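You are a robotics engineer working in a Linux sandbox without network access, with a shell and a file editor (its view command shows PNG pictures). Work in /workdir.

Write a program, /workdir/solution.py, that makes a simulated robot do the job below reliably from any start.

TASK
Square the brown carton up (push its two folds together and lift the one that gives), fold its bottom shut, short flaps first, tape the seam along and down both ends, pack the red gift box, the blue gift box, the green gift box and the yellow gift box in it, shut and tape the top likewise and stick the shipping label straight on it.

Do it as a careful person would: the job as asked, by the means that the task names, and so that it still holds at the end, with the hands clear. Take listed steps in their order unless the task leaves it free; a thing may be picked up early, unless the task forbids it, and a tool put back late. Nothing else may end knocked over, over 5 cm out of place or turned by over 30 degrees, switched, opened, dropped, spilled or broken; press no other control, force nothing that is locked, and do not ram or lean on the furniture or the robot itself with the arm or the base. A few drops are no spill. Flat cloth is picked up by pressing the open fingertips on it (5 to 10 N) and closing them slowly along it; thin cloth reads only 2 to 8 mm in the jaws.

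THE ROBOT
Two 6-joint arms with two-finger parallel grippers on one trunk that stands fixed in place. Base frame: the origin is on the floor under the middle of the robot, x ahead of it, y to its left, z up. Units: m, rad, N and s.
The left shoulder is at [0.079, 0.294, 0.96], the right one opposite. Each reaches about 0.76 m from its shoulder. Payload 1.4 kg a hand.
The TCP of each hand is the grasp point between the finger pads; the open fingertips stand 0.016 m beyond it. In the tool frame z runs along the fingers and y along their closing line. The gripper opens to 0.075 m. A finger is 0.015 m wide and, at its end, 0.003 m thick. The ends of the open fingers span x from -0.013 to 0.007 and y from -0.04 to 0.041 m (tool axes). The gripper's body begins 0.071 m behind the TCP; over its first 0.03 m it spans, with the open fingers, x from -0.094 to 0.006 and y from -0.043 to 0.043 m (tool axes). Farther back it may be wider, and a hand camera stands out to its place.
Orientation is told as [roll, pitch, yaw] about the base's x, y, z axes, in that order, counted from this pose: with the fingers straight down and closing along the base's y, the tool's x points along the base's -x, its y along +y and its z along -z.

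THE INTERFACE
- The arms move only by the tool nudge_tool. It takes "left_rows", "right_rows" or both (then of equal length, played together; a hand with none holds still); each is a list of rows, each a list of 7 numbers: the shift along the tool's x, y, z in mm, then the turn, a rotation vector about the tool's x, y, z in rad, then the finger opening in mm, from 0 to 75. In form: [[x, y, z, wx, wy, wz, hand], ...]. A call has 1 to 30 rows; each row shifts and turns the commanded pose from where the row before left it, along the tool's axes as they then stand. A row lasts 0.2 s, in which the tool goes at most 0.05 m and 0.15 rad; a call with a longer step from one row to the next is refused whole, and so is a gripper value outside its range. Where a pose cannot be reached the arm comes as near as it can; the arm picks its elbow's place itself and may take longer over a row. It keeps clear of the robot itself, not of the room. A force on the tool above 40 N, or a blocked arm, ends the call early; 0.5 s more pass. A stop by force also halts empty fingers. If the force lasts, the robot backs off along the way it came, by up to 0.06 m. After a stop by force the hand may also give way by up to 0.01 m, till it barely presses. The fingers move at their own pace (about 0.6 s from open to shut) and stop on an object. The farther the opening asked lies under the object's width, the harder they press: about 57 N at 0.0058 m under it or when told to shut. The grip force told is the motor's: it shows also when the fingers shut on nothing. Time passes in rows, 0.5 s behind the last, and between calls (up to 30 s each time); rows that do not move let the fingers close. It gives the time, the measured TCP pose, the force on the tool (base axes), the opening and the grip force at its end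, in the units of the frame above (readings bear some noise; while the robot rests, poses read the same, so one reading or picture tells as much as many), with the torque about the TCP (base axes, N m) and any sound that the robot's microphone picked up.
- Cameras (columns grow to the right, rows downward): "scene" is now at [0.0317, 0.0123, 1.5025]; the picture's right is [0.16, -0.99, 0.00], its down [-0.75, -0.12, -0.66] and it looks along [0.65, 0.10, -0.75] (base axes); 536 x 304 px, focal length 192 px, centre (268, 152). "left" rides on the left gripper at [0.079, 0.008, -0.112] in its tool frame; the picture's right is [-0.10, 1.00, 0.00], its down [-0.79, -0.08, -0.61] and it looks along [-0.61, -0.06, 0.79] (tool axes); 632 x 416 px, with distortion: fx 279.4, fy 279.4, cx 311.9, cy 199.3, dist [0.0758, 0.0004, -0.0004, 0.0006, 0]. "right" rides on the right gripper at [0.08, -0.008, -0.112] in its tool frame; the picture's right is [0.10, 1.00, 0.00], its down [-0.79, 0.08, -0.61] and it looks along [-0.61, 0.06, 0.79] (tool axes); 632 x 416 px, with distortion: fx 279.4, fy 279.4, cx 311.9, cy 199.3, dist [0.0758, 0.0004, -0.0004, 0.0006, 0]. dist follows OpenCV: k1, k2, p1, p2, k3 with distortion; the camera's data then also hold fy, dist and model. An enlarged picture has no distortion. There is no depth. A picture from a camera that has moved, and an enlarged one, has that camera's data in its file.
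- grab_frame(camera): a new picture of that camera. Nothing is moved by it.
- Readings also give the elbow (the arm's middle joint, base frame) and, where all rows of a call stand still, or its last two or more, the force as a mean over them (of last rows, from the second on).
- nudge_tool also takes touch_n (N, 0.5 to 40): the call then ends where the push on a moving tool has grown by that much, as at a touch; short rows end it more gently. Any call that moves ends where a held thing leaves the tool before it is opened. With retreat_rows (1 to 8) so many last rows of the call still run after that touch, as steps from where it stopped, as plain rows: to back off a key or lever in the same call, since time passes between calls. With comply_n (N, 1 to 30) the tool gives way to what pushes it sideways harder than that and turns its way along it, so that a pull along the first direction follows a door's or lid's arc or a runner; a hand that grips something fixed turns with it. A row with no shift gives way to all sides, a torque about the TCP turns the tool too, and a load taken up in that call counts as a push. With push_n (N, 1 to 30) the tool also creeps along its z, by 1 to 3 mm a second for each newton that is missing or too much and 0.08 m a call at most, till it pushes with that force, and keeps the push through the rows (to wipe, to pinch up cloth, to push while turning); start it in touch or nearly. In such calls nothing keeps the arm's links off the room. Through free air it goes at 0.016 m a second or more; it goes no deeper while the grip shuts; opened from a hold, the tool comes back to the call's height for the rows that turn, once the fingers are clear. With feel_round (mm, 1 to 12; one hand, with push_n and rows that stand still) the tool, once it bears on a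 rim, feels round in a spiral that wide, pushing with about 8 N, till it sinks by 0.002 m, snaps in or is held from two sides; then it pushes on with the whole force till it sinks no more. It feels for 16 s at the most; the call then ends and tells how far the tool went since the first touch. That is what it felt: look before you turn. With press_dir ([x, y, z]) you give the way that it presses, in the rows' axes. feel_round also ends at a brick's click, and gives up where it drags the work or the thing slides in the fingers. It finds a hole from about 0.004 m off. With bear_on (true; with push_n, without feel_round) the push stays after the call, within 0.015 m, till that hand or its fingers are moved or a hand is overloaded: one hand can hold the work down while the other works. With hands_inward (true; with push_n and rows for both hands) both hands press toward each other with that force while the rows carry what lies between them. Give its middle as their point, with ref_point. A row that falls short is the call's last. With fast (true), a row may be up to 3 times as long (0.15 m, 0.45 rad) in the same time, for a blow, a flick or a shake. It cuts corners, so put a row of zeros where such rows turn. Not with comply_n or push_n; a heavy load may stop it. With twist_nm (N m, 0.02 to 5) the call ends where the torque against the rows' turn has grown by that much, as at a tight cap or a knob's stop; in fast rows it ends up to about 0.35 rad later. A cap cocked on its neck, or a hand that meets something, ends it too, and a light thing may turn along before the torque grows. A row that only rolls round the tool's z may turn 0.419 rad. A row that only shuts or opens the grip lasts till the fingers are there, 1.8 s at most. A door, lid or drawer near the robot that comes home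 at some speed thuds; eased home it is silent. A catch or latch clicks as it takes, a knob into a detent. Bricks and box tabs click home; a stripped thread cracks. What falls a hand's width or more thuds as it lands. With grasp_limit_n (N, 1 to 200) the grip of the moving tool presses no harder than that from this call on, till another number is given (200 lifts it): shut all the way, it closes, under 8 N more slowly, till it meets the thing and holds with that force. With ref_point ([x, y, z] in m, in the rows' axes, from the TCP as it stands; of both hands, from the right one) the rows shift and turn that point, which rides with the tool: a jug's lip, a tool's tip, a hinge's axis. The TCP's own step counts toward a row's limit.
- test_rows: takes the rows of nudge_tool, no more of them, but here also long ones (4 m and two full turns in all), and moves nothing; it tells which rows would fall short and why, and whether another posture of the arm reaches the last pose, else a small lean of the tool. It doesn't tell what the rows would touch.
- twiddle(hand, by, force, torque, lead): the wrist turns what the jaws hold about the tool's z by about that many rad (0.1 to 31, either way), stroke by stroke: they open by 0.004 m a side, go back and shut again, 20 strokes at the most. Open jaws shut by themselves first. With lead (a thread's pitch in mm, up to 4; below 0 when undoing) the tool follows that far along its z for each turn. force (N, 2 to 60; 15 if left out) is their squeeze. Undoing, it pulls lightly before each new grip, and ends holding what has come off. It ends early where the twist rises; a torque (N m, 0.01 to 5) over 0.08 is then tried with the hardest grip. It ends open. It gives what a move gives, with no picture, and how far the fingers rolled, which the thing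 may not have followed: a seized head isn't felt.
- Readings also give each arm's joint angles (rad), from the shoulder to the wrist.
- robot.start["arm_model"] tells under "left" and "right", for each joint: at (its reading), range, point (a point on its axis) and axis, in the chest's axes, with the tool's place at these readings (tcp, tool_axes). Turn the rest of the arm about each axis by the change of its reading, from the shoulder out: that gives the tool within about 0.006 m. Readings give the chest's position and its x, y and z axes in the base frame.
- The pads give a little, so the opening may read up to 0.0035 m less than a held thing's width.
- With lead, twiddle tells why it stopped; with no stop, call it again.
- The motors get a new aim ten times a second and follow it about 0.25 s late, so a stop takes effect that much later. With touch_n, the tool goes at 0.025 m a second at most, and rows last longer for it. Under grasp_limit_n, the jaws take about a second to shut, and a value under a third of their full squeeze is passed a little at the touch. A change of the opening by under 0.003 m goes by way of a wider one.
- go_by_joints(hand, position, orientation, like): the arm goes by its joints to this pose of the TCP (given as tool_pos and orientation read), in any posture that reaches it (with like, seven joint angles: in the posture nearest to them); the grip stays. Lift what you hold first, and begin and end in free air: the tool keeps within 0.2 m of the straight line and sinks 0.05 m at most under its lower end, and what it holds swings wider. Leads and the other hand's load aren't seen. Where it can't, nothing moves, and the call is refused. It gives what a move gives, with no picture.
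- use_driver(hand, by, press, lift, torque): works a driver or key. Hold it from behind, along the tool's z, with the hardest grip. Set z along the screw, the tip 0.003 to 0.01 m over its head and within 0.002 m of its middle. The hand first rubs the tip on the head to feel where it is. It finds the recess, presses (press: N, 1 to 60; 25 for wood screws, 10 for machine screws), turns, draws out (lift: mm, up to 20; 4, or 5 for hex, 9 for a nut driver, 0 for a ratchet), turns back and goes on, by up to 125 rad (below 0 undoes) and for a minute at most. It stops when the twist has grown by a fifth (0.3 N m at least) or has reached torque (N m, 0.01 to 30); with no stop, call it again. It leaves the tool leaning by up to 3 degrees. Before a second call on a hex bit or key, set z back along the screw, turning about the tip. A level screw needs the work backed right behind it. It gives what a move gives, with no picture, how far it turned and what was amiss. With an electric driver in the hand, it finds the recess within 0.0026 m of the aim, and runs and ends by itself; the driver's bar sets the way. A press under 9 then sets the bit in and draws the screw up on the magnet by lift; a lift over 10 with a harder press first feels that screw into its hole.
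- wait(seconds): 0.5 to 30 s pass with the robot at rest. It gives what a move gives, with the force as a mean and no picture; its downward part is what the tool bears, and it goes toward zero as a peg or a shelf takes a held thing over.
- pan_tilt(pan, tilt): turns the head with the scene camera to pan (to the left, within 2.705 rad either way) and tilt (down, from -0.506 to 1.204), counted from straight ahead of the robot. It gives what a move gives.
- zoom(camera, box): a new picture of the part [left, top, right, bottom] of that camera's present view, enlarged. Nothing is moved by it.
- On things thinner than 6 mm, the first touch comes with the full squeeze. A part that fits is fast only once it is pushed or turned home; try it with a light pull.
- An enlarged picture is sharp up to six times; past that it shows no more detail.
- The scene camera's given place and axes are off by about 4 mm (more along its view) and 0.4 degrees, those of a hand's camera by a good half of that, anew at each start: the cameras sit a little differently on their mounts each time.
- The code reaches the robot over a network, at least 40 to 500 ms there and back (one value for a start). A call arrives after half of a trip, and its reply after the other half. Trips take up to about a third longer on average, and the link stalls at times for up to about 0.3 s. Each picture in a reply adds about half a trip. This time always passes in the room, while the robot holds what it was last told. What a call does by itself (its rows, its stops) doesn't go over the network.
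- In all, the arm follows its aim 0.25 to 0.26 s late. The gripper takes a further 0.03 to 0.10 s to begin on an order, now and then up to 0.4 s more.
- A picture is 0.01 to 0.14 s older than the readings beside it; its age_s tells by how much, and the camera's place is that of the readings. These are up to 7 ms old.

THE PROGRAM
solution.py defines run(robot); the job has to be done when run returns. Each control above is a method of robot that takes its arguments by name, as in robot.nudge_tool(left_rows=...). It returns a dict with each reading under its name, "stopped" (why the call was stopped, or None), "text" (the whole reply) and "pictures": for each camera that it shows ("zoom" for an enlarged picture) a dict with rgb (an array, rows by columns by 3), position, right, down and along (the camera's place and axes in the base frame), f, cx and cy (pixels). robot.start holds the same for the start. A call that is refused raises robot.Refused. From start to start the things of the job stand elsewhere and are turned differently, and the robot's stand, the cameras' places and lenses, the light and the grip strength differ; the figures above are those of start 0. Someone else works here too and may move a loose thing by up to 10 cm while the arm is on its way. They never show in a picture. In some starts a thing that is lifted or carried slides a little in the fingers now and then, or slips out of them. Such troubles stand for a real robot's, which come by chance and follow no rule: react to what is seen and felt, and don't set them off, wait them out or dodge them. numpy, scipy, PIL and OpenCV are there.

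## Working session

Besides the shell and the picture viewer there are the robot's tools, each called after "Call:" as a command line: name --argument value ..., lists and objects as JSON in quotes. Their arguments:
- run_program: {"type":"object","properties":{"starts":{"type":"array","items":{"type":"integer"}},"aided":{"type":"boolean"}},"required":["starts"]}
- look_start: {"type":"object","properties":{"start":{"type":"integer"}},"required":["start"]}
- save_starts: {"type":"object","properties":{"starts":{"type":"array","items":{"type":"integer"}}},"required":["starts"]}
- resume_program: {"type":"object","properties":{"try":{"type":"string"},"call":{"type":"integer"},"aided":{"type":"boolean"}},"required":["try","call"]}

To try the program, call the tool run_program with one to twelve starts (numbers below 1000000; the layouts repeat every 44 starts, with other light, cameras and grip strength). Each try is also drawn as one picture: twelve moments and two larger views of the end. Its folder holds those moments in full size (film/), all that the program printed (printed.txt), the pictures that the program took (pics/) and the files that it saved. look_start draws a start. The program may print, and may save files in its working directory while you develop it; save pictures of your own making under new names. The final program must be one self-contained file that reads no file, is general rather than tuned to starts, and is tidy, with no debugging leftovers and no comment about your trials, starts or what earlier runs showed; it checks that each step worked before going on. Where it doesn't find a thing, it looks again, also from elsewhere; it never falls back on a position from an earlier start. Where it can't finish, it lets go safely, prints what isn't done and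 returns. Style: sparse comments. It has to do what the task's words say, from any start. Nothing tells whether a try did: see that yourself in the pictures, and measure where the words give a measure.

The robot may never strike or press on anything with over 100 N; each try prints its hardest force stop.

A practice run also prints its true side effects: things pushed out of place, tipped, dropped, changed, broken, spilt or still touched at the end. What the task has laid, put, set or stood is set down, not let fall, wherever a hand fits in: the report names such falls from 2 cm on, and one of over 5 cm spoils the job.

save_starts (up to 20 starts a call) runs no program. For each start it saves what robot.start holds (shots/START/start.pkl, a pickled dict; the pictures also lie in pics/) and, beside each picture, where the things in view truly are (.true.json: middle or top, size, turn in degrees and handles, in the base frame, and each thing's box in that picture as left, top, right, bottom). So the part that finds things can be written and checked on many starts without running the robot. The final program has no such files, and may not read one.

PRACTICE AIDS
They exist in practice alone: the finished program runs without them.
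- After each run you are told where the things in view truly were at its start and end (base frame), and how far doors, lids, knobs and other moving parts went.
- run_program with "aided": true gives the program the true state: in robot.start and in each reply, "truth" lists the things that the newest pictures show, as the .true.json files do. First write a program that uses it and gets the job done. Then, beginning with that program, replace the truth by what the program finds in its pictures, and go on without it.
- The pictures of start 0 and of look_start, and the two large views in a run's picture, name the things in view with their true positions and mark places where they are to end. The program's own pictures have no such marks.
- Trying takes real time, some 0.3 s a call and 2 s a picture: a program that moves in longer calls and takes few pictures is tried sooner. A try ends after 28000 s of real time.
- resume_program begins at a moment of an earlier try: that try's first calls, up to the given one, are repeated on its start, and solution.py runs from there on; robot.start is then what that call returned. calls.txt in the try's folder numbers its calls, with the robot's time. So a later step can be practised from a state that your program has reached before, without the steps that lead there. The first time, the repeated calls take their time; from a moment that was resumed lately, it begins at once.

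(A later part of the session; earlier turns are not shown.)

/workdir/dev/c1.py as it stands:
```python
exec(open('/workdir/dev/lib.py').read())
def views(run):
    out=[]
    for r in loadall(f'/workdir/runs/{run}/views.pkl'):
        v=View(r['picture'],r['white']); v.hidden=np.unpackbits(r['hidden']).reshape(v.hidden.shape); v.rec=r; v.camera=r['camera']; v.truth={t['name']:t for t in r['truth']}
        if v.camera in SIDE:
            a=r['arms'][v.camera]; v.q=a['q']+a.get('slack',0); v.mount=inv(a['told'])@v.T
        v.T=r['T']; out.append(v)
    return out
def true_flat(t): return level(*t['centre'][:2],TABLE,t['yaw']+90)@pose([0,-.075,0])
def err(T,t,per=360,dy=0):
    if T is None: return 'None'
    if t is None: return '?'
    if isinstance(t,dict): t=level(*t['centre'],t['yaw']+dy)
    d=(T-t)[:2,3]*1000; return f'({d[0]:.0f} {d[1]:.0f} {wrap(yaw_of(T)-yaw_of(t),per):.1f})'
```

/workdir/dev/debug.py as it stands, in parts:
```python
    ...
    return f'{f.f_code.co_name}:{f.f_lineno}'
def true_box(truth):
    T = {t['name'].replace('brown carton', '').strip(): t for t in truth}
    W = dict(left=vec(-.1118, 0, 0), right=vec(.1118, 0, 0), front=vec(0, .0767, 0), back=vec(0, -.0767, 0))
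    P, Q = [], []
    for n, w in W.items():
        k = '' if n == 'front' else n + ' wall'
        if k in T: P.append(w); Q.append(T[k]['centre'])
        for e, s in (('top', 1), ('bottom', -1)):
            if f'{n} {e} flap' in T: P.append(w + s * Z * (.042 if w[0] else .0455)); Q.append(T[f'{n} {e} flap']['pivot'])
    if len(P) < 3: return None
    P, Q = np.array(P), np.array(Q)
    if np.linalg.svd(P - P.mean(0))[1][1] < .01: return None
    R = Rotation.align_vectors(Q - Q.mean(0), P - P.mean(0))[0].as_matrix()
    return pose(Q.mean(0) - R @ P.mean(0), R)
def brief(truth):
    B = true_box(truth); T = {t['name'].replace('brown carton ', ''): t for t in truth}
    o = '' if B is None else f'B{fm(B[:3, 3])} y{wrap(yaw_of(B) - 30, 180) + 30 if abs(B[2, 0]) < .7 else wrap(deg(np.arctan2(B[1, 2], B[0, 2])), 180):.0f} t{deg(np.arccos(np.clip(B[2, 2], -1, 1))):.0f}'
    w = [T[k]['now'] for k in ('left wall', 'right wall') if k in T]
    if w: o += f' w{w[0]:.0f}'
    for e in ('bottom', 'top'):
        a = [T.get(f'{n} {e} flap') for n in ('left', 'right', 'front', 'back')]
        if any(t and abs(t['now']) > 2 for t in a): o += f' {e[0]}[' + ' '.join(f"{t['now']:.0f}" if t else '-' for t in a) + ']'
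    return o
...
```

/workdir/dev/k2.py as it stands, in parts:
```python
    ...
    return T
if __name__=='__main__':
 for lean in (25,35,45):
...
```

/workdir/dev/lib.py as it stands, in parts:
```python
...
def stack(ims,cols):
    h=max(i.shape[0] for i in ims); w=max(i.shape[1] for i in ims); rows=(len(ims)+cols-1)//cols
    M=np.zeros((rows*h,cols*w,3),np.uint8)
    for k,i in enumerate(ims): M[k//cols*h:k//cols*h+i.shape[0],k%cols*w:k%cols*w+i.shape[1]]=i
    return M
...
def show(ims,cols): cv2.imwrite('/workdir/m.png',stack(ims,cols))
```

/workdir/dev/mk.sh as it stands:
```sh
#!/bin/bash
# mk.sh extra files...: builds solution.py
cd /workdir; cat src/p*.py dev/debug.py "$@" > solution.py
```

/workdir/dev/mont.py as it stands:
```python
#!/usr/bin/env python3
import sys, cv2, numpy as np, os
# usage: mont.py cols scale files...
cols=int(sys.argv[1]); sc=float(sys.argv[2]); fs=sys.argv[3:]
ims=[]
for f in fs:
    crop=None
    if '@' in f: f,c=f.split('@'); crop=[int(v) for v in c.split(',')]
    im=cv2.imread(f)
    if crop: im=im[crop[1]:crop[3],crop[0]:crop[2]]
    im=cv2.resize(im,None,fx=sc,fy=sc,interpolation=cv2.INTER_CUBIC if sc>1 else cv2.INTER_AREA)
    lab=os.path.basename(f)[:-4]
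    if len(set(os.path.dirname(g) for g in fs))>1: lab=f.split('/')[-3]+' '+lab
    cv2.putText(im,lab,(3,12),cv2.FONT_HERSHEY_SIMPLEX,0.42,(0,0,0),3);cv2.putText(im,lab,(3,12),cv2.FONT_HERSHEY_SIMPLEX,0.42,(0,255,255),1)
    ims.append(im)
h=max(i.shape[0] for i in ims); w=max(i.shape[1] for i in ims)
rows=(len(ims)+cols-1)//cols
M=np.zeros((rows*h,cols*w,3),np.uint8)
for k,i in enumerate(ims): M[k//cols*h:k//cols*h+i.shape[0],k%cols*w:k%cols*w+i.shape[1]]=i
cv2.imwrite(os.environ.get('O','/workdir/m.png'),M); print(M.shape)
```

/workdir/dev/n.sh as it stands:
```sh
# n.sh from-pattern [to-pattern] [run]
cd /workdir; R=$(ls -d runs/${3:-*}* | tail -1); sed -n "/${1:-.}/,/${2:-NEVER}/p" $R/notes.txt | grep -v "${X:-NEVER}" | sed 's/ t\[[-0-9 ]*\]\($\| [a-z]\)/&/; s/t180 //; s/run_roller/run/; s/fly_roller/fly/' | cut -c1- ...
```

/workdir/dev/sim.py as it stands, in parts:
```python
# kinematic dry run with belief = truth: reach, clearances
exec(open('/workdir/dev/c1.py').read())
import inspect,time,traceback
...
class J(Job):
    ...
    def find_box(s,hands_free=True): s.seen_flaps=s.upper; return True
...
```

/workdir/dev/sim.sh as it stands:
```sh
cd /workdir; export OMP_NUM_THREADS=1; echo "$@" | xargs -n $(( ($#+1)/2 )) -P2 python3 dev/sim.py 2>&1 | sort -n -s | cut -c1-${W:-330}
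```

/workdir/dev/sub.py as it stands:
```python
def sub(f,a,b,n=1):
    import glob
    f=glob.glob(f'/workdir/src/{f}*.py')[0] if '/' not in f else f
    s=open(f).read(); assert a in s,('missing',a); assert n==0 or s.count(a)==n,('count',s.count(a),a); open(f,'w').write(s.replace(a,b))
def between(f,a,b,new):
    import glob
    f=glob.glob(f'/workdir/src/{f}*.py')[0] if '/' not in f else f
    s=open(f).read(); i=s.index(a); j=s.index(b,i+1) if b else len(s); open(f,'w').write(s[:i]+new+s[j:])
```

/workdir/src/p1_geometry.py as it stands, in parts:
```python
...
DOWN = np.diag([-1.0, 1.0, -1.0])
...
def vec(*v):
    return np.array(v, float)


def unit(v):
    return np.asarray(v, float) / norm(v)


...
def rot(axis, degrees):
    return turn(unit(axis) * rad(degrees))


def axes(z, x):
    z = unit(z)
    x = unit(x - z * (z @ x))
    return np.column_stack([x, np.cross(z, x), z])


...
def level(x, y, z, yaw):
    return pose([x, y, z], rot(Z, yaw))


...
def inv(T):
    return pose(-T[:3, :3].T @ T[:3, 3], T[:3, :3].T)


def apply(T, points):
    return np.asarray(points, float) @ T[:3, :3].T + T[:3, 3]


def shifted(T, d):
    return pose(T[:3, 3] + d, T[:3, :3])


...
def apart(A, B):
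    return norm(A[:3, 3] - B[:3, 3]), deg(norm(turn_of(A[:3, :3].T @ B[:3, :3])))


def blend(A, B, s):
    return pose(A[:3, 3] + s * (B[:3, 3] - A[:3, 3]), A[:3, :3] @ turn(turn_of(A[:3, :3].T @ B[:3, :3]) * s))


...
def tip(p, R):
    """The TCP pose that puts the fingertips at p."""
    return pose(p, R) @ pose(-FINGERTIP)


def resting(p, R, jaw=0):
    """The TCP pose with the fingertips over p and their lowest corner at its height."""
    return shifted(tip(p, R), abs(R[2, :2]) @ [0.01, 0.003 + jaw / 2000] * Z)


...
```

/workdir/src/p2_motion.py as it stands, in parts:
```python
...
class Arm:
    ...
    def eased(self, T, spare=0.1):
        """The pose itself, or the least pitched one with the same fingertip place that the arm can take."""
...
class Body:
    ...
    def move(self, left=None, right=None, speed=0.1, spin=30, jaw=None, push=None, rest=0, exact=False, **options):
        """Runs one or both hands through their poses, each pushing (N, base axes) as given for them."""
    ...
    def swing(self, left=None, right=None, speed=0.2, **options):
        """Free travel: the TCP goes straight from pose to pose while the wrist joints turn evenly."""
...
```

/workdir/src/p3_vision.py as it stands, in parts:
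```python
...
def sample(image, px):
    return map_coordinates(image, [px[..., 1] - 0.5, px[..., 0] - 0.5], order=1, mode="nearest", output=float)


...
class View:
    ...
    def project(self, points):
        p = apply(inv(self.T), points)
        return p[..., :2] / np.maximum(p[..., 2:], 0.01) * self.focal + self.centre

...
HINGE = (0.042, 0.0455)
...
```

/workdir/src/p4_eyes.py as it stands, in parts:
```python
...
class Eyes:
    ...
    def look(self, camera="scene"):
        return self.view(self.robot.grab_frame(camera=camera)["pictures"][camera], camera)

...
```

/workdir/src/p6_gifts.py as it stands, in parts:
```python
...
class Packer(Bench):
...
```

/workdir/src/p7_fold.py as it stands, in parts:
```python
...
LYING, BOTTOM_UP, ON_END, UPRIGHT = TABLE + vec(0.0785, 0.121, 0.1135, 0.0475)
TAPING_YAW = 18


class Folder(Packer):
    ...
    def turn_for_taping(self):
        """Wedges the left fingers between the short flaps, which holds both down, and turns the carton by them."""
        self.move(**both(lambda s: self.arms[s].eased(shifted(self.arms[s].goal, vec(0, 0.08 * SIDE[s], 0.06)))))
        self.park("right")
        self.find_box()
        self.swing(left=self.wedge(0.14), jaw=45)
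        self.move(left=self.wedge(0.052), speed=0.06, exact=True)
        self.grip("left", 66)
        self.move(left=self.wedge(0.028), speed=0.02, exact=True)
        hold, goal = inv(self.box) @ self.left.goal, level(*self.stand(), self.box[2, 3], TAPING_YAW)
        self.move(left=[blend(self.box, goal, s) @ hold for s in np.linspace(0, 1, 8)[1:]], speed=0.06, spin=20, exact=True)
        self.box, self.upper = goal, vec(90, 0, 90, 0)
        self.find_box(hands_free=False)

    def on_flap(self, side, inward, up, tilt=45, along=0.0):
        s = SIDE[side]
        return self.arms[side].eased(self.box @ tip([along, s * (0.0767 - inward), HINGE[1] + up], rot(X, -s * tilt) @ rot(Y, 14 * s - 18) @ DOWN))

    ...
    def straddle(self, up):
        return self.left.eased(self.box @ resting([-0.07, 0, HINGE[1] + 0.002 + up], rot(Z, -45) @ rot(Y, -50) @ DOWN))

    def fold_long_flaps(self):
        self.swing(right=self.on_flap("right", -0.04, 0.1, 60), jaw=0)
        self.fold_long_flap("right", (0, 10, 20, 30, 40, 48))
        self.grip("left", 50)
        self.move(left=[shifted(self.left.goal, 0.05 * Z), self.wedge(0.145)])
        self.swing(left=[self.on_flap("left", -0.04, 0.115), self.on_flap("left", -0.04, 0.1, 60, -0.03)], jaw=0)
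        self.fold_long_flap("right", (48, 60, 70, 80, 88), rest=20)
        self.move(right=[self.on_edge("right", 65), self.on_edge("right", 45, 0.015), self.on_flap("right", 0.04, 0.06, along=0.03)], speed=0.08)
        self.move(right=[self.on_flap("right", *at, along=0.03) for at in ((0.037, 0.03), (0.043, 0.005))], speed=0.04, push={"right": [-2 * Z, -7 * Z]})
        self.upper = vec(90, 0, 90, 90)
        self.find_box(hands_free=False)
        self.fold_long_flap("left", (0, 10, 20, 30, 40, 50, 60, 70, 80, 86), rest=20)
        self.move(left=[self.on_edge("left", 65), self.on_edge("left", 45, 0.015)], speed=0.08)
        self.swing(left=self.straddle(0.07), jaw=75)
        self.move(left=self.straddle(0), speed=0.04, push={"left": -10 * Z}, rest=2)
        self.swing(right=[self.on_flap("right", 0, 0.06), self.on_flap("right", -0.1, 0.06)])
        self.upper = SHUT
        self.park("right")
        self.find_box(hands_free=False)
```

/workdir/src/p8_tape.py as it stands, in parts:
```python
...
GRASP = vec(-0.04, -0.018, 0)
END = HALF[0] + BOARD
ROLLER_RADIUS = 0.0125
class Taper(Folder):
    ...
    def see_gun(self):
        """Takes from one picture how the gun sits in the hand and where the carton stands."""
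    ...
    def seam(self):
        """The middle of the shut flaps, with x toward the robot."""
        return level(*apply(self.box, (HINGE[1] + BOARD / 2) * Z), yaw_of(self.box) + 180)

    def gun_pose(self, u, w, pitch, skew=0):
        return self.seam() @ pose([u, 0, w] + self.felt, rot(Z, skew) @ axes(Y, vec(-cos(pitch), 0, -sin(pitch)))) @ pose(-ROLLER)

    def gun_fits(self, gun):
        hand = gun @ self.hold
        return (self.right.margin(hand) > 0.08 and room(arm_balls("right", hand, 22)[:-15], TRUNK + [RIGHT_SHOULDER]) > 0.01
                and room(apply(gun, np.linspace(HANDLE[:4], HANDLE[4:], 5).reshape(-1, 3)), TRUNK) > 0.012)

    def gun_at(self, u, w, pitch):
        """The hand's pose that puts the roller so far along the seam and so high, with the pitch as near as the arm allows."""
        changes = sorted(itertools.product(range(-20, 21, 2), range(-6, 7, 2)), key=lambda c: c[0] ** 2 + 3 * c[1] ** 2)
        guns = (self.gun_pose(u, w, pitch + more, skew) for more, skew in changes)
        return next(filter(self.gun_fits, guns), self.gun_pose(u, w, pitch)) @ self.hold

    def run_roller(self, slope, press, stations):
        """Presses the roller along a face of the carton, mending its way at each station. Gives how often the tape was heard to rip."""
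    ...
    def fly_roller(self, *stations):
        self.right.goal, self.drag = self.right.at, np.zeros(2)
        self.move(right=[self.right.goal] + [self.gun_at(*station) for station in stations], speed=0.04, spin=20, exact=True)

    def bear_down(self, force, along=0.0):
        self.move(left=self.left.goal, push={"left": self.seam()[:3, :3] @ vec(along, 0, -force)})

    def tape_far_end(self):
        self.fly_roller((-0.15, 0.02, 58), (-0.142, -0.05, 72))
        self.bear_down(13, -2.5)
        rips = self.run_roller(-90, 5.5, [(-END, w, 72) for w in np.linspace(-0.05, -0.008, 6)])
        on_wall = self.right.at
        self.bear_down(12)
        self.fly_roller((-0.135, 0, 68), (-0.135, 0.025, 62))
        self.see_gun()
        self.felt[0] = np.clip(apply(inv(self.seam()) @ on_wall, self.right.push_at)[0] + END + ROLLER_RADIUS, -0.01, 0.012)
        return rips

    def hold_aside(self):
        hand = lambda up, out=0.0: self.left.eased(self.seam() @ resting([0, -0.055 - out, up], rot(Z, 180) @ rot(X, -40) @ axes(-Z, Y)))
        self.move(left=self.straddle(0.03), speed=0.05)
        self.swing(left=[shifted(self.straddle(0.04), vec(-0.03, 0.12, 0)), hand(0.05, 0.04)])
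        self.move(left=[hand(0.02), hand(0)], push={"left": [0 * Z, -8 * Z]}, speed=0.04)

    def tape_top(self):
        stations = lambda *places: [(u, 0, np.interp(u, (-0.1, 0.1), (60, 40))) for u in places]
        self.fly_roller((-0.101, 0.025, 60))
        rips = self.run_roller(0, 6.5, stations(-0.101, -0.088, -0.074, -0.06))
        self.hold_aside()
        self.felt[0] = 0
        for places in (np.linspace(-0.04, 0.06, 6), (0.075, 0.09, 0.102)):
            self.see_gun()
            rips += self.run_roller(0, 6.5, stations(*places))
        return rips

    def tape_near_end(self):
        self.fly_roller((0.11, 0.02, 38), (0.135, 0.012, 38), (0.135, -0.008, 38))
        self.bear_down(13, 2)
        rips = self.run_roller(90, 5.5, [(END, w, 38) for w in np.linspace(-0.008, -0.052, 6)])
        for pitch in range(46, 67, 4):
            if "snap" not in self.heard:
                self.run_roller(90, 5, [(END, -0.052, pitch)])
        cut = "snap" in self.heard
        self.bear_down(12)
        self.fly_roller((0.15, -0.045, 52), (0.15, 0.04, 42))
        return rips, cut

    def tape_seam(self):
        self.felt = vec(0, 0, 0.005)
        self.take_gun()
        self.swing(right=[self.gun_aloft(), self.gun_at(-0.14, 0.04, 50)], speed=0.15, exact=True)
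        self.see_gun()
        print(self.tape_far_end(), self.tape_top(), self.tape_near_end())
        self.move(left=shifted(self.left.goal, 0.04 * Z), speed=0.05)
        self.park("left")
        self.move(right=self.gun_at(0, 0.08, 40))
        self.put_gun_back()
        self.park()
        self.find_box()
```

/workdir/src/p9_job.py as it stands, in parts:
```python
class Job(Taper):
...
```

```bash
cd /workdir && python3 dev/mont.py 2 1.2 runs/042_start1/pics/{339,350,362,371}_zoom.png;  W=150 bash dev/n.sh "== 8" | sed 's/ e([-0-9 ]*)//g; s/ w[0-9]*//g' | awk 'NR%2==1 || /box/'
```

```text
(730, 1286, 3)
== 8 over @295 605s
 #297 roll:1158 l(381 53 859) F(-0 3 3) r(442 -104 853) F(0 -1 1) B(413 -26 861) y23 b[90 90 90 90]
 #299 roll:1160 l(413 55 862) F(-6 10 -2) r(424 -100 868) F(-4 -11 -1) B(429 -25 861) y5 t91 b[90 90 90 90]
 #301 roll:1162 l(413 56 853) F(-0 4 4) r(422 -101 856) F(-0 -4 4) B(427 -25 854) y4 t90 b[90 90 90 90]
 #303 roll:1164 l(410 96 849) F(2 -1 0) r(430 -143 850) F(-4 0 -0) B(427 -25 854) y4 t90 b[90 90 90 90]
   box True (426 -20 854) 0 c91 (90 90 90 88) | B(427 -25 854) y4 t90 b[90 - 90 90]
 #305 roll:1157 l(412 101 843) F(2 -1 1) r(434 -145 843) F(1 -1 3) B(427 -25 854) y4 t90 b[90 - 90 90]
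 #307 roll:1159 l(419 57 852) F(-3 12 1) r(433 -98 853) F(0 -12 1) B(426 -24 854) y2 t90 b[90 - 90 90]
 #309 roll:1161 l(395 54 798) F(-1 5 3) r(436 -97 798) F(2 -6 4) B(421 -25 798) y14 t5 b[90 - 90 90] t[- -0 0 2]
 #311 roll:1163 l(396 59 783) F(1 -0 -1) r(441 -102 780) F(0 -1 -2) B(423 -24 787) y15 t0 b[90 - 90 90] t[0 - 0 2]
   box True (420 -19 787) -165 c90 (90 90 90 90) | B(423 -23 787) y15 t0 b[90 90 90 90]
   box True (420 -20 787) 16 c90 (0 0 0 3) | B(423 -24 787) y15 t0
 #317 turn_across:1186 r(399 50 935) F(1 -1 -0) B(423 -23 787) y15 t0 b[90 - 90 -]
 #319 turn_across:1188 r(399 48 876) F(0 -1 -0) B(424 -28 788) y15 t0 b[90 90 90 -]
 #321 turn_across:1190 r(304 49 877) F(-1 -1 -1) B(385 46 788) y88 t0 b[90 90 90 -]
 #323 park:828 r(344 -361 1167) F(-2 1 -1) B(385 46 787) y88 t0
   box True (382 49 788) 89 c89 (1 -2 1 2) | B(385 46 787) y88 t0
== end @325 678s
```

View /workdir/m.png

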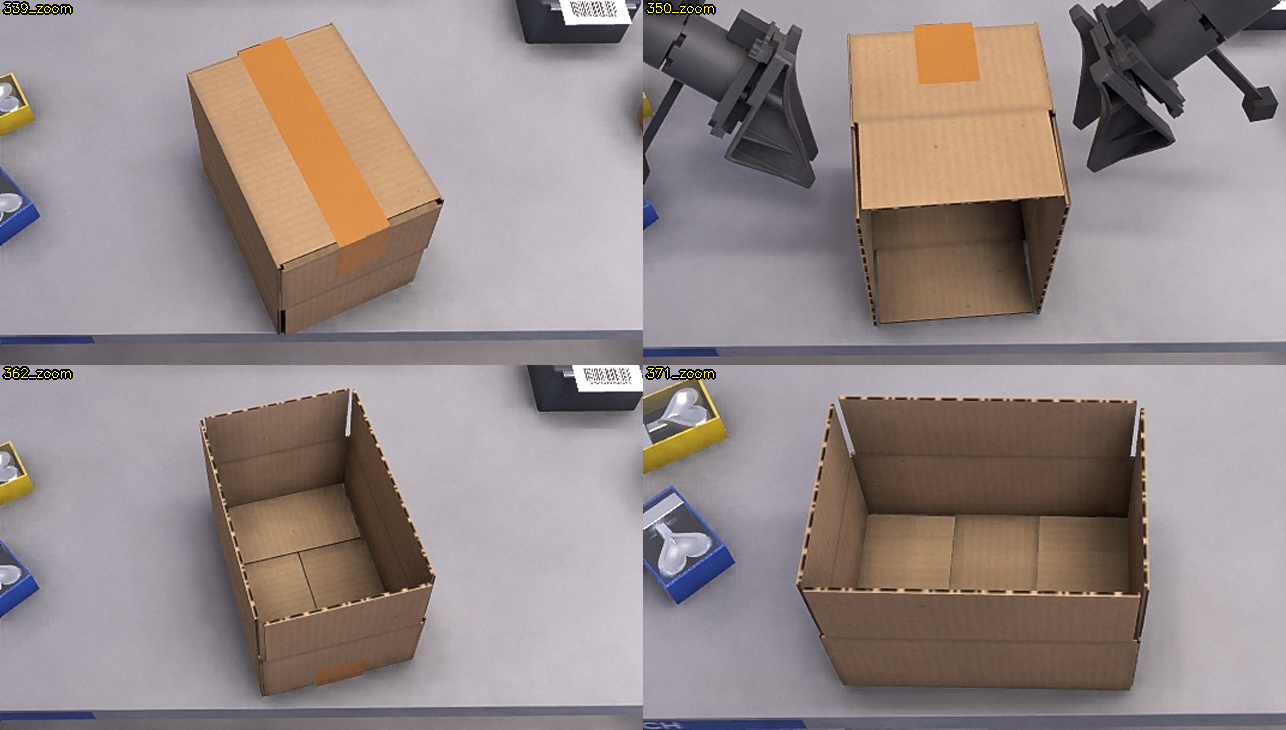

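```bash
cd /workdir && cat > dev/c12.py <<'E'
exec(open('dev/c1.py').read())
src=open('dev/debug.py').read(); exec(src[src.index('def true_box'):src.index('def brief')])
def ends(v):
    B=true_box(v.rec['truth']); out=[]
    if B is None: return out
    for s in (1,-1):
        n=B[:3,0]*s; c=apply(B,[s*.1135,0,0])
        if n@unit(v.T[:3,3]-c)>.2:
            P=np.array([[[s*.1135,y,z] for y in np.arange(-.05,.05,.0005)] for z in np.arange(-.0475,.0475,.0005)])
            px=v.project(apply(B,P)); im=np.stack([sample(v.rgb[...,k],px) for k in (2,1,0)],-1); im=np.clip(im*190/im[...,2].mean(),0,255).astype(np.uint8)
            im[::20,:15]=0; out.append(im)
    return out
if __name__=='__main__':
    V=views(sys.argv[1]); show([cv2.resize(i,None,fx=1.3,fy=1.3) for k in map(int,sys.argv[2:]) for i in ends(V[k])],5)
E
python3 dev/c12.py 042_start1 -5 -4 -3 -2
```

```text
(no output)
```

View /workdir/m.png

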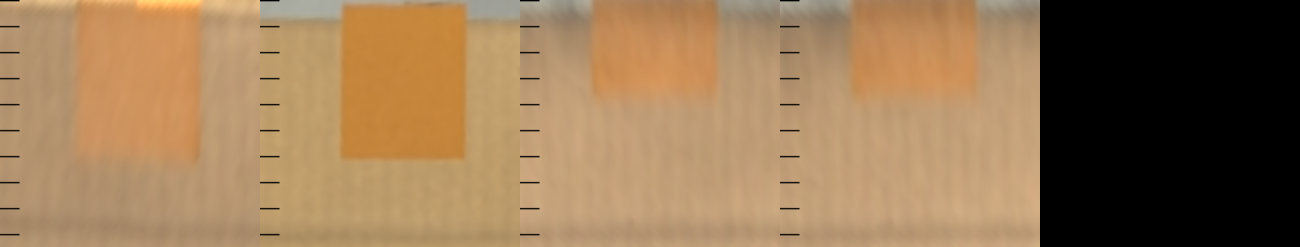

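```bash
cd /workdir && cat > dev/k5.py <<'E'
exec(open('dev/c1.py').read())
class Rb: start=pickle.load(open('shots/1/start.pkl','rb'))
j=Job(Rb); j.felt=vec(0,0,0)
yaws=(10,14,18,22)
print(' '*22,' '.join(f'{a:11d}' for a in yaws))
for lean in (22,10):
  j.hold=tip(GRASP-.02*Z,rot(Y,-lean)@DOWN)
  for z in (BOTTOM_UP,UPRIGHT):
   for x,y in ((.385,-.04),(.385,0),(.385,.04),(.41,-.04),(.41,0),(.41,.04)):
      o=[]
      for a in yaws:
        j.box=level(x,y,z,a)
        far=[next((p for p in range(84,50,-2) if any(j.gun_fits(j.gun_pose(-.14,-.045,p,s)) for s in S)),0) for S in ((0,),(0,-4,4))]
        j.box=level(x-.008,y,z,a)
        near=[next((p for p in range(34,60,2) if any(j.gun_fits(j.gun_pose(.126,-.05,p,s)) for s in S)),0) for S in ((0,),(0,3,6))]
        o.append(f"{far[0]:2d},{far[1]:2d}/{near[0]:2d},{near[1]:2d}")
      print(f'{lean:3d} {z:.2f} {x:6.3f}{y:6.2f} ',' '.join(o))
E
OMP_NUM_THREADS=1 python3 dev/k5.py
```

```text
                                10          14          18          22
 22 0.86  0.385 -0.04  82,84/46,42 78,84/42,36 74,80/38,38 70,76/40,38
 22 0.86  0.385  0.00  82,82/ 0,44 78,84/ 0,40 74,80/42,36 70,76/36,34
 22 0.86  0.385  0.04  56,78/ 0, 0 78,78/ 0,42 74,74/42,40 70,74/40,36
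 22 0.86  0.410 -0.04  78,82/44,38 74,78/40,34 70,74/34,34 64,70/34,34
 22 0.86  0.410  0.00  78,78/ 0,42 74,78/42,38 70,74/38,34 66,70/34,34
 22 0.86  0.410  0.04  62,72/ 0, 0 72,72/ 0,40 68,74/40,36 64,70/38,34
 22 0.79  0.385 -0.04  84,84/ 0,56 82,84/58,48 78,84/50,48 74,80/48,46
 22 0.79  0.385  0.00  84,84/ 0, 0 84,84/ 0,54 78,84/56,48 74,80/48,42
 22 0.79  0.385  0.04  56,82/ 0, 0 82,82/ 0, 0 78,78/ 0,50 74,78/52,44
 22 0.79  0.410 -0.04  82,84/58,50 78,82/52,44 74,78/46,46 70,74/46,44
 22 0.79  0.410  0.00  82,82/ 0,54 78,82/54,48 74,78/50,40 70,74/42,38
 22 0.79  0.410  0.04  62,78/ 0, 0 78,78/ 0,48 74,78/50,42 68,74/44,36
 10 0.86  0.385 -0.04  84,84/ 0,46 80,80/46,40 72,82/42,34 62,74/34,34
 10 0.86  0.385  0.00   0,82/ 0, 0 72,76/ 0,46 76,76/46,34 70,78/36,34
 10 0.86  0.385  0.04   0, 0/ 0, 0  0,76/ 0, 0 60,70/ 0,42 72,72/42,34
 10 0.86  0.410 -0.04  82,82/ 0,40 74,82/42,34 66,76/42,34 54,68/ 0, 0
 10 0.86  0.410  0.00   0,76/ 0, 0 78,78/ 0,38 70,70/40,34 62,72/38,34
 10 0.86  0.410  0.04   0, 0/ 0, 0  0,70/ 0, 0 72,72/ 0,34 66,66/36,34
 10 0.79  0.385 -0.04  84,84/ 0,54 84,84/56,48 76,84/50,50 68,78/50,48
 10 0.79  0.385  0.00   0,84/ 0, 0 72,80/ 0,50 80,80/52,42 74,82/44,44
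 10 0.79  0.385  0.04   0, 0/ 0, 0  0,76/ 0, 0 60,74/ 0,44 76,76/46,40
 10 0.79  0.410 -0.04  84,84/ 0,46 78,84/48,48 70,80/48,46 60,72/46,40
 10 0.79  0.410  0.00   0,80/ 0, 0 80,80/ 0,42 74,74/44,40 66,76/42,40
 10 0.79  0.410  0.04   0, 0/ 0, 0  0,74/ 0, 0 76,76/ 0,38 68,68/38,36
```

```bash
cd /workdir && cat > /tmp/e.py <<'E'
exec(open('/workdir/dev/sub.py').read())
sub('p7','TAPING_YAW = 18\n','')
between('p7','        hold, goal = inv(self.box) @ self.left.goal, level','    def on_flap','''        goal = level(0.4, -0.01, BOTTOM_UP, 17) if self.box[2, 3] > LYING else level(0.41, 0, UPRIGHT, 21)
        self.upper = vec(90, 0, 90, 0)
        for _ in range(3):
            if apart(self.box, goal)[0] > 0.007 or apart(self.box, goal)[1] > 2:
                hold = inv(self.box) @ self.left.goal
                self.move(left=[blend(self.box, goal, s) @ hold for s in np.linspace(0, 1, 8)[1:]], speed=0.06, spin=20, exact=True)
                self.box = goal
                self.find_box(hands_free=False)

''')
sub('p7','resting([-0.07, 0, HINGE[1]','resting([-0.005, 0, HINGE[1]')
sub('p7','along=0.03)','along=0.055)',2)
between('p8','    def tape_far_end','    def tape_near_end','''    def tape_far_end(self):
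        self.fly_roller((-0.15, 0.02, 62), (-0.14, -0.046, 76))
        self.bear_down(13, -2.5)
        rips = self.run_roller(-90, 5.5, [(-END, w, 76) for w in (-0.048, -0.044, -0.037, -0.029, -0.02, -0.011)])
        on_wall = self.right.at
        self.bear_down(10)
        self.fly_roller((-0.135, -0.005, 72), (-0.135, 0.025, 66))
        self.see_gun()
        self.felt[0] = np.clip(apply(inv(self.seam()) @ on_wall, self.right.push_at)[0] + END + ROLLER_RADIUS - 0.006, -0.008, 0.008)
        return rips

    def tape_top(self):
        stations = lambda *places: [(u, 0, np.interp(u, (-0.1, 0, 0.1), (64, 48, 40))) for u in places]
        behind = lambda up, out=0.0: self.left.eased(self.box @ resting([0.06, 0.01 + out, HINGE[1] + 0.002 + up], rot(X, -40) @ axes(-Z, Y)))
        self.fly_roller((-0.097, 0.025, 64))
        rips = self.run_roller(0, 6.5, stations(-0.097, -0.085))
        self.move(left=[self.straddle(0.01), shifted(self.straddle(0.03), vec(-0.02, 0.02, 0))], speed=0.05)
        self.swing(left=[shifted(self.straddle(0.04), vec(-0.05, 0.14, 0)), behind(0.04, 0.13)], jaw=40)
        self.see_gun()
        self.felt[0] = 0
        rips += self.run_roller(0, 6.5, stations(*np.linspace(-0.068, 0.04, 7)))
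        self.move(left=behind(0.02))
        self.move(left=behind(0), push={"left": -8 * Z}, speed=0.04)
        self.see_gun()
        return rips + self.run_roller(0, 6.5, stations(0.058, 0.075, 0.09, 0.103))

''')
sub('p8','np.linspace(-0.008, -0.052, 6)','np.linspace(-0.006, -0.05, 6)')
sub('p8','(END, -0.052, pitch)','(END, -0.05, pitch)')
sub('p8','vec(0, 0, 0.005)','vec(0, 0, 0.008)')
sub('p8','self.gun_at(-0.14, 0.04, 50)','self.gun_at(-0.15, 0.04, 55)')
E
python3 /tmp/e.py;  SKIP=clear W=900 dev/sim.sh 1 2 | grep -v True
```

```text
1 [ 0.42 -0.07] rbgy 795s 288c cpu6  fold_long_flap:204/arms10
2 [ 0.42 -0.  ] rbgy 777s 281c cpu6  fold_long_flap:204/arms10 roll:117/lyellow-1 roll:118/lyellow-5 roll:119/lyellow-3 roll:120/lyellow-1
```

```bash
cd /workdir && cat > dev/x6.py <<'E'
def after(job): pass
_st=Packer.stow
def st(s,c,h):
    s.eyes.look('left'); _st(s,c,h); s.eyes.look('left')
Packer.stow=st
E
dev/mk.sh dev/x6.py
```

```text
(no output)
```

Call:
resume_program --try "042_start1" --call 325 --aided true

```text
start 1: the program ran to its end; ended at 1128 s after 204 calls; force stops 0; side effects: none; picture: runs/043_start1/film.png
truly, at the start (base frame, m): brown carton middle [0.46, -0.015, 0.742], turned -90.0 degrees; red gift box middle [0.641, 0.076, 0.756], turned -118.0 degrees; brown carton inside top [0.42, -0.015, 0.818], turned -90.0 degrees; blue gift box middle [0.428, 0.309, 0.756], turned 133.0 degrees; green gift box middle [0.363, 0.186, 0.756], turned -14.0 degrees; yellow gift box middle [0.493, 0.156, 0.756], turned -106.0 degrees; shipping label middle [0.68, -0.37, 0.815], turned -90.0 degrees; brown carton back bottom flap middle [0.376, -0.165, 0.751], turned to 0.0 degrees (shut 90.0, open 0.0);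 brown carton front bottom flap middle [0.376, -0.015, 0.742], turned to 0.0 degrees (shut 90.0, open 0.0); brown carton left bottom flap middle [0.38, 0.02, 0.748], turned to 0.0 degrees (shut 90.0, open 0.0); brown carton back wall middle [0.46, -0.165, 0.751], turned to 178.0 degrees (shut 90.0, open 0.0); brown carton left wall middle [0.46, 0.02, 0.748], turned to 2.0 degrees (shut 90.0, open 0.0); brown carton back top flap middle [0.544, -0.165, 0.751], turned to 0.0 degrees (shut 90.0, open 0.0); brown carton front top flap middle [0.544, -0.015, 0.742], turned to 0.0 degrees (shut 90.0, open 0.0); brown carton left top flap middle [0.54, 0.02, 0.748], turned to 0.0 degrees (shut 90.0, open 0.0)
truly, at the end (base frame, m): brown carton middle [0.397, 0.151, 0.787], turned 6.0 degrees; red gift box middle [0.354, 0.029, 0.763], turned 93.0 degrees; brown carton inside top [0.405, 0.075, 0.748], turned 6.0 degrees; blue gift box middle [0.345, 0.111, 0.763], turned -78.0 degrees; green gift box middle [0.45, 0.042, 0.763], turned 95.0 degrees; yellow gift box middle [0.432, 0.105, 0.763], turned -80.0 degrees; shipping label middle [0.68, -0.37, 0.815], turned -90.0 degrees; brown carton front top flap middle [0.396, 0.155, 0.871], turned to -5.6 degrees (shut 90.0, open 0.0); brown carton left top flap middle [0.331, 0.066, 0.839], turned to 75.6 degrees (shut 90.0, open 0.0)
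truly, parts that move: brown carton back bottom flap turns from 90 (shut) to 0 (open) degrees: 0 at the start, 0 to 90.3 on the way, 90 at the end; brown carton front bottom flap turns from 90 (shut) to 0 (open) degrees: 0 at the start, -1.6 to 90.3 on the way, 90 at the end; brown carton left bottom flap turns from 90 (shut) to 0 (open) degrees: 0 at the start, 0 to 90 on the way, 89.7 at the end; brown carton back wall turns from 90 (shut) to 0 (open) degrees: 178 at the start, 87.6 to 178 on the way, 89.8 at the end; brown carton left wall turns from 90 (shut) to 0 (open) degrees: 2 at the start, 2 to 92.4 on the way, 90.2 at the end; brown carton back top flap turns from 90 (shut) to 0 (open) degrees: 0 at the start, -4.6 to 17.3 on the way, -1.5 at the end; brown carton front top flap turns from 90 (shut) to 0 (open) degrees: 0 at the start, -16.7 to 12.4 on the way, -5.6 at the end; brown carton left top flap turns from 90 (shut) to 0 (open) degrees: 0 at the start, 0 to 124.7 on the way, 75.6 at the end
0 0 (0, False)
```

```bash
cd /workdir; X="park\|found" W=190 bash dev/n.sh "== 10" "== 17" | sed 's/ b\[[-0-9 ]*\]//; s/ t0 / /; s/ w90//; s/ |.*//' | grep -v "pick.*w75" 
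```

```text
== 10 red @325 678s
   box True (381 48 788) 89 c88 (1 -2 1 2)
 #334 pick:964 l(539 457 752) e(3 -1 -2) F(0 -0 -0) w56 B(383 44 788) y87 w92
 #335 pick:966 l(532 455 802) e(-4 -3 -9) F(-1 -0 -2) w56 B(383 44 788) y87 w92
 #337 stow:1029 l(378 7 944) e(-2 2 -7) F(-0 0 -2) w56 r(51 -3 188)t1 B(384 45 788) y87 w92
 #338 stow:1030 l(412 5 798) e(-5 1 -9) F(1 -0 -2) w56 r(49 31 40)t8 B(384 44 788) y87 w92
 #339 stow:1031 l(412 6 798) e(-5 2 -9) F(-0 1 -2) w56 r(49 31 40)t8 B(384 44 788) y87 w92
 #340 stow:1031 l(412 6 798) e(-4 2 -9) F(-1 -0 -2) w56 r(50 31 41)t8 B(384 44 788) y87 w92
 #341 stow:1032 l(414 5 763) e(-3 1 -2) F(-1 0 2) w56 r(51 32 5)t9 B(384 44 788) y87 w92
 #342 stow:1033 l(415 5 763) e(-2 1 -2) F(1 0 0) w62 r(51 26 0)t0 B(393 44 788) y87 w92
 #343 stow:1034 l(409 12 783) e(-4 -2 -8) F(3 -4 -2) w62 r(50 24 0)t0 B(393 44 788) y87 w92
 #344 stow:1035 l(384 6 944) e(3 1 -7) F(-1 0 -2) w40 r(51 27 0)t0 B(393 46 788) y87 w92
== 11 blue @346 717s
   box True (390 49 788) 89 c88 (-1 -0 1 1)
 #356 pick:964 l(417 306 750) e(-0 -1 -4) F(1 -0 -0) w56 B(392 46 788) y87 w92
 #357 pick:966 l(416 306 803) e(-2 -1 -8) F(0 -0 -3) w56 B(392 46 788) y87 w92
 #360 stow:1029 l(387 10 945) e(-2 4 -6) F(-0 0 -1) w56 r(51 27 0)t0 b(50 -2 186)t5 B(392 46 788) y87 w92
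 #361 stow:1030 l(357 12 799) e(3 5 -8) F(-1 1 -2) w56 r(51 27 0)t0 b(50 -30 39)t10 B(392 46 788) y87 w92
 #362 stow:1031 l(356 12 799) e(2 5 -8) F(0 -0 -2) w56 r(51 28 0)t0 b(49 -30 39)t10 B(392 46 788) y87 w92
 #363 stow:1031 l(356 12 802) e(2 5 -6) F(2 -1 -1) w56 r(51 27 0)t0 b(50 -30 42)t10 B(392 46 788) y87 w92
 #364 stow:1032 l(355 12 767) e(1 5 2) F(-2 3 3) w56 r(54 32 0)t0 b(50 -30 8)t10 B(391 46 788) y87 w92
 #365 stow:1033 l(356 11 767) e(2 4 2) F(-0 0 1) w62 r(57 44 0)t0 b(49 -28 0)t0 B(386 47 788) y90 w92
 #366 stow:1034 l(358 18 784) e(-1 2 -7) F(-1 -2 -2) w62 r(57 44 0)t0 b(49 -28 0)t0 B(386 47 788) y90 w92
 #367 stow:1035 l(392 10 944) e(3 4 -7) F(-1 1 -1) w40 r(57 44 0)t0 b(51 -33 0)t0 B(386 47 788) y90 w92
== 12 green @369 763s
   box True (383 51 788) 91 c88 (-0 0 1 1)
 #379 pick:964 l(368 457 752) e(1 0 -2) F(1 -1 -0) w56 B(385 47 788) y89 w92
 #380 pick:966 l(368 457 803) e(1 0 -6) F(0 -0 -3) w56 B(385 47 788) y89 w92
 #382 stow:1029 l(380 68 941) e(-3 0 -10) F(-1 1 -2) w56 r(57 44 0)t0 b(51 -33 0)t0 g(-38 -4 184)t7 B(386 48 788) y89 w92
 #383 stow:1030 l(415 67 799) e(-4 -1 -8) F(0 -1 -1) w56 r(57 44 0)t0 b(51 -33 0)t0 g(-37 29 42)t8 B(386 48 788) y89 w92
 #384 stow:1031 l(415 67 799) e(-4 -1 -8) F(-1 1 -1) w56 r(57 44 0)t0 b(51 -33 0)t0 g(-38 29 42)t8 B(386 48 788) y89 w92
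 #385 stow:1031 l(414 68 799) e(-5 -0 -8) F(-0 -0 -1) w56 r(57 44 0)t0 b(51 -33 0)t0 g(-39 30 42)t8 B(386 48 788) y89 w92
 #386 stow:1032 l(416 67 764) e(-3 -1 -1) F(-2 -0 -1) w56 r(57 45 0)t0 b(52 -33 1)t1 g(-36 29 7)t8 B(387 48 788) y89 w92
   > the left forearm leant on something, up to 5 N
 #387 stow:1033 l(416 67 764) e(-3 -1 -1) F(1 -1 1) w62 r(57 44 0)t0 b(52 -42 1)t0 g(-38 28 0)t0 B(392 46 788) y90 w92
 #388 stow:1034 l(413 67 786) e(-2 3 -6) F(0 1 -1) w62 r(57 44 0)t0 b(52 -42 1)t0 g(-38 27 0)t0 B(392 46 788) y90 w92
 #389 stow:1035 l(383 70 948) e(0 2 -3) F(0 1 -1) w40 r(57 44 0)t0 b(52 -42 1)t0 g(-38 27 0)t0 B(392 46 788) y90 w92
== 13 yellow @391 805s
   box True (390 49 788) 92 c88 (-0 0 1 1)
 #401 pick:964 l(536 360 750) e(0 1 -4) F(-1 1 -0) w56 B(392 46 788) y90 w92
 #402 pick:966 l(534 359 801) e(-2 1 -8) F(-0 0 -2) w56 B(392 46 788) y90 w92
 #405 stow:1029 l(388 67 950) e(-1 0 -1) F(-3 4 -3) w56 r(58 45 0)t0 b(52 -41 1)t0 g(-38 27 0)t0 y(-39 -2 191)t10 B(392 46 788) y90 w92
 #406 stow:1030 l(357 68 799) e(3 2 -8) F(-1 1 -2) w56 r(57 45 0)t0 b(52 -41 0)t0 g(-38 27 0)t0 y(-38 -30 40)t8 B(392 46 788) y90 w92
 #407 stow:1031 l(356 68 801) e(2 3 -6) F(-0 0 -1) w56 r(57 45 0)t0 b(52 -41 0)t0 g(-38 27 0)t0 y(-38 -30 43)t8 B(392 46 788) y90 w92
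 #408 stow:1031 l(356 68 801) e(2 3 -6) F(-0 1 -0) w56 r(57 45 0)t0 b(52 -41 0)t0 g(-38 27 0)t0 y(-38 -30 43)t8 B(392 46 788) y90 w92
 #409 stow:1032 l(357 67 784) e(3 1 19) F(-1 0 8) w56 r(57 45 0)t0 b(52 -41 0)t0 g(-38 28 1)t6 y(-38 -30 26)t8 B(392 46 788) y90 w92
 #410 stow:1033 l(360 68 784) e(5 2 19) F(-0 0 5) w62 r(57 45 0)t0 b(53 -41 0)t0 g(-39 36 1)t6 y(-35 -29 0)t5 B(390 46 788) y89 w92
 #411 stow:1034 l(362 65 796) e(3 4 4) F(-1 1 -2) w62 r(57 45 0)t0 b(53 -41 0)t0 g(-42 37 0)t0 y(-35 -29 0)t5 B(390 46 788) y89 w92
 #412 stow:1035 l(388 68 948) e(-1 2 -3) F(0 1 -0) w40 r(57 45 0)t0 b(53 -41 0)t0 g(-42 37 0)t0 y(-35 -29 0)t5 B(390 46 788) y89 w92
== 14 short2 @414 855s
   box True (387 49 788) 91 c88 (-0 0 1 1)
 #417 crease_short_flaps:1203 l(384 224 881) e(-1 3 -4) F(-2 -1 -1) w0 r(389 -128 879) e(-1 -6 -6) F(-2 0 -0) w0 B(390 46 788) y90 w92
 #418 crease_short_flaps:1204 l(385 183 883) e(-1 2 -2) F(4 1 0) w0 r(388 -87 880) e(-1 -4 -4) F(-2 1 0) w0 B(390 46 788) y90 w92
 #419 crease_short_flaps:1205 l(385 136 874) e(-2 10 1) F(-2 4 4) w0 r(388 -38 872) e(0 -10 -0) F(-3 -4 3) w0 B(390 46 788) y90 w92 t[32 32 -1 1]
 #421 crease_short_flaps:1206 l(397 105 804) e(10 -10 5) F(-2 0 2) w0 r(394 -10 803) e(5 7 4) F(-1 -0 2) w0 B(390 46 788) y89 w92 t[125 124 - -]
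 #422 crease_short_flaps:1207 l(385 122 860) e(-2 3 -6) F(2 -1 -0) w0 r(388 -28 859) e(-0 -7 -7) F(3 2 -0) w0 B(390 46 788) y89 w92 t[75 74 -1 1]
== 15 wedge2 @423 882s
 #424 turn_for_taping:1215 l(389 199 922) e(2 0 -4) F(1 -1 -2) w0 r(391 -105 923) e(3 -4 -3) F(-0 0 -1) w0 B(390 46 788) y89 w92 t[75 74 -1 1]
   box True (387 49 788) 91 c88 (79 -1 79 1)
 #427 turn_for_taping:1218 l(341 48 923) e(2 0 -4) F(3 -2 1) w45 B(390 46 787) y89 w92 t[75 74 -1 1]
 #428 turn_for_taping:1219 l(340 51 837) e(1 3 -3) F(-0 -1 -1) w45 B(390 46 788) y90 w92 t[75 74 -1 1]
 #429 turn_for_taping:1220 l(340 51 836) e(1 3 -3) F(-1 0 2) w65 B(390 46 788) y90 w92 t[74 74 -1 1]
 #430 turn_for_taping:1221 l(340 51 826) e(1 3 11) F(-1 1 8) w61 B(390 46 787) y89 w92 t[82 82 -1 1]
 #431 turn_for_taping:1227 l(399 39 829) e(6 -6 14) F(1 -2 6) w62 B(420 -8 788) y24 w92 t[80 78 -2 1]
   box True (417 -5 788) 25 c88 (90 0 90 2)
 #433 turn_for_taping:1227 l(399 44 829) e(9 -7 14) F(0 -2 6) w63 B(416 -5 788) y20 w92 t[79 77 -2 1]
   box True (412 -2 788) 21 c88 (90 0 90 2)
== 16 long2 @435 909s
 #436 fold_long_flaps:1253 r(455 -115 928) e(1 -4 -5) F(-3 -0 0) w0 B(416 -5 787) y20 w92 t[79 77 -2 1]
 #437 fold_long_flap:1245 r(431 -66 920) e(-4 -5 -7) F(4 0 -1) w0 B(416 -5 787) y20 w92 t[79 77 -2 1]
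 #438 fold_long_flap:1246 r(433 -66 909) e(-2 -5 1) F(-2 -3 15) w0 B(416 -5 787) y20 w92 t[79 77 -2 3]
 #439 fold_long_flap:1247 r(430 -21 904) e(16 -13 20) F(-1 -8 16) w0 B(417 -4 787) y20 w91 t[80 77 -4 13]
 #440 fold_long_flaps:1255 l(399 45 828) e(9 -7 13) F(1 -2 1) w50 B(417 -3 787) y20 t[80 76 -3 13]
 #441 fold_long_flaps:1256 l(399 44 932) e(4 1 -1) F(-3 2 -2) w50 B(417 -3 787) y20 t[80 76 -1 14]
 #442 fold_long_flaps:1257 l(340 97 926) e(-2 1 -7) F(2 -2 -1) w0 B(417 -3 787) y20 t[81 76 -1 14]
 #444 fold_long_flap:1247 r(435 10 904) e(27 1 68) F(-6 -9 24) w0 B(424 22 787) y23 t[82 78 -1 17]
 #445 fold_long_flaps:1259 r(468 -12 902) e(-8 5 9) F(-6 -0 4) w0 B(424 22 787) y23 t[74 74 -1 4]
 #446 fold_long_flaps:1260 r(465 -2 896) e(-11 12 58) F(-9 -10 27) w0 B(425 22 787) y23 t[75 74 -1 10]
   box True (422 25 788) 23 c90 (90 -2 90 87)
 #448 fold_long_flap:1245 l(363 74 924) e(-7 3 -3) F(-3 1 0) w0 B(425 23 787) y23 t[75 74 -1 10]
 #449 fold_long_flap:1246 l(371 73 909) e(1 2 0) F(-1 1 11) w0 B(425 23 787) y23 t[75 74 3 10]
 #451 fold_long_flap:1247 l(405 -7 901) e(6 -9 63) F(-12 15 27) w0 B(434 14 787) y28 t[77 76 12 12]
 #452 fold_long_flaps:1264 l(386 19 901) e(-4 -3 -0) F(3 -2 -1) w0 B(434 14 787) y28 t[77 77 -1 12]
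 #453 fold_long_flaps:1265 l(415 23 907) e(-2 -1 -6) F(-3 2 0) w75 B(434 14 787) y28 t[77 77 -1 12]
 #454 fold_long_flaps:1266 l(434 16 874) e(16 -8 31) F(-4 -2 20) w75 B(434 14 787) y28 t[77 77 -2 13]
 #455 fold_long_flaps:1267 r(494 -142 888) e(2 -5 -5) F(-3 -0 0) w0 B(434 14 787) y28 t[74 74 -1 1]
   box False (422 25 788) 23 c90 
== 17 tape2 @459 969s
```

```bash
cd /workdir && L=($(ls runs/043_start1/pics/*left.png)); Z=($(ls runs/043_start1/pics/*zoom.png)); echo ${#L[@]} ${#Z[@]}; python3 dev/mont.py 3 0.7 ${L[1]} ${L[2]} ${L[7]} ${L[8]} ${L[11]} ${Z[8]}
```

```text
12 22
(582, 1326, 3)
```

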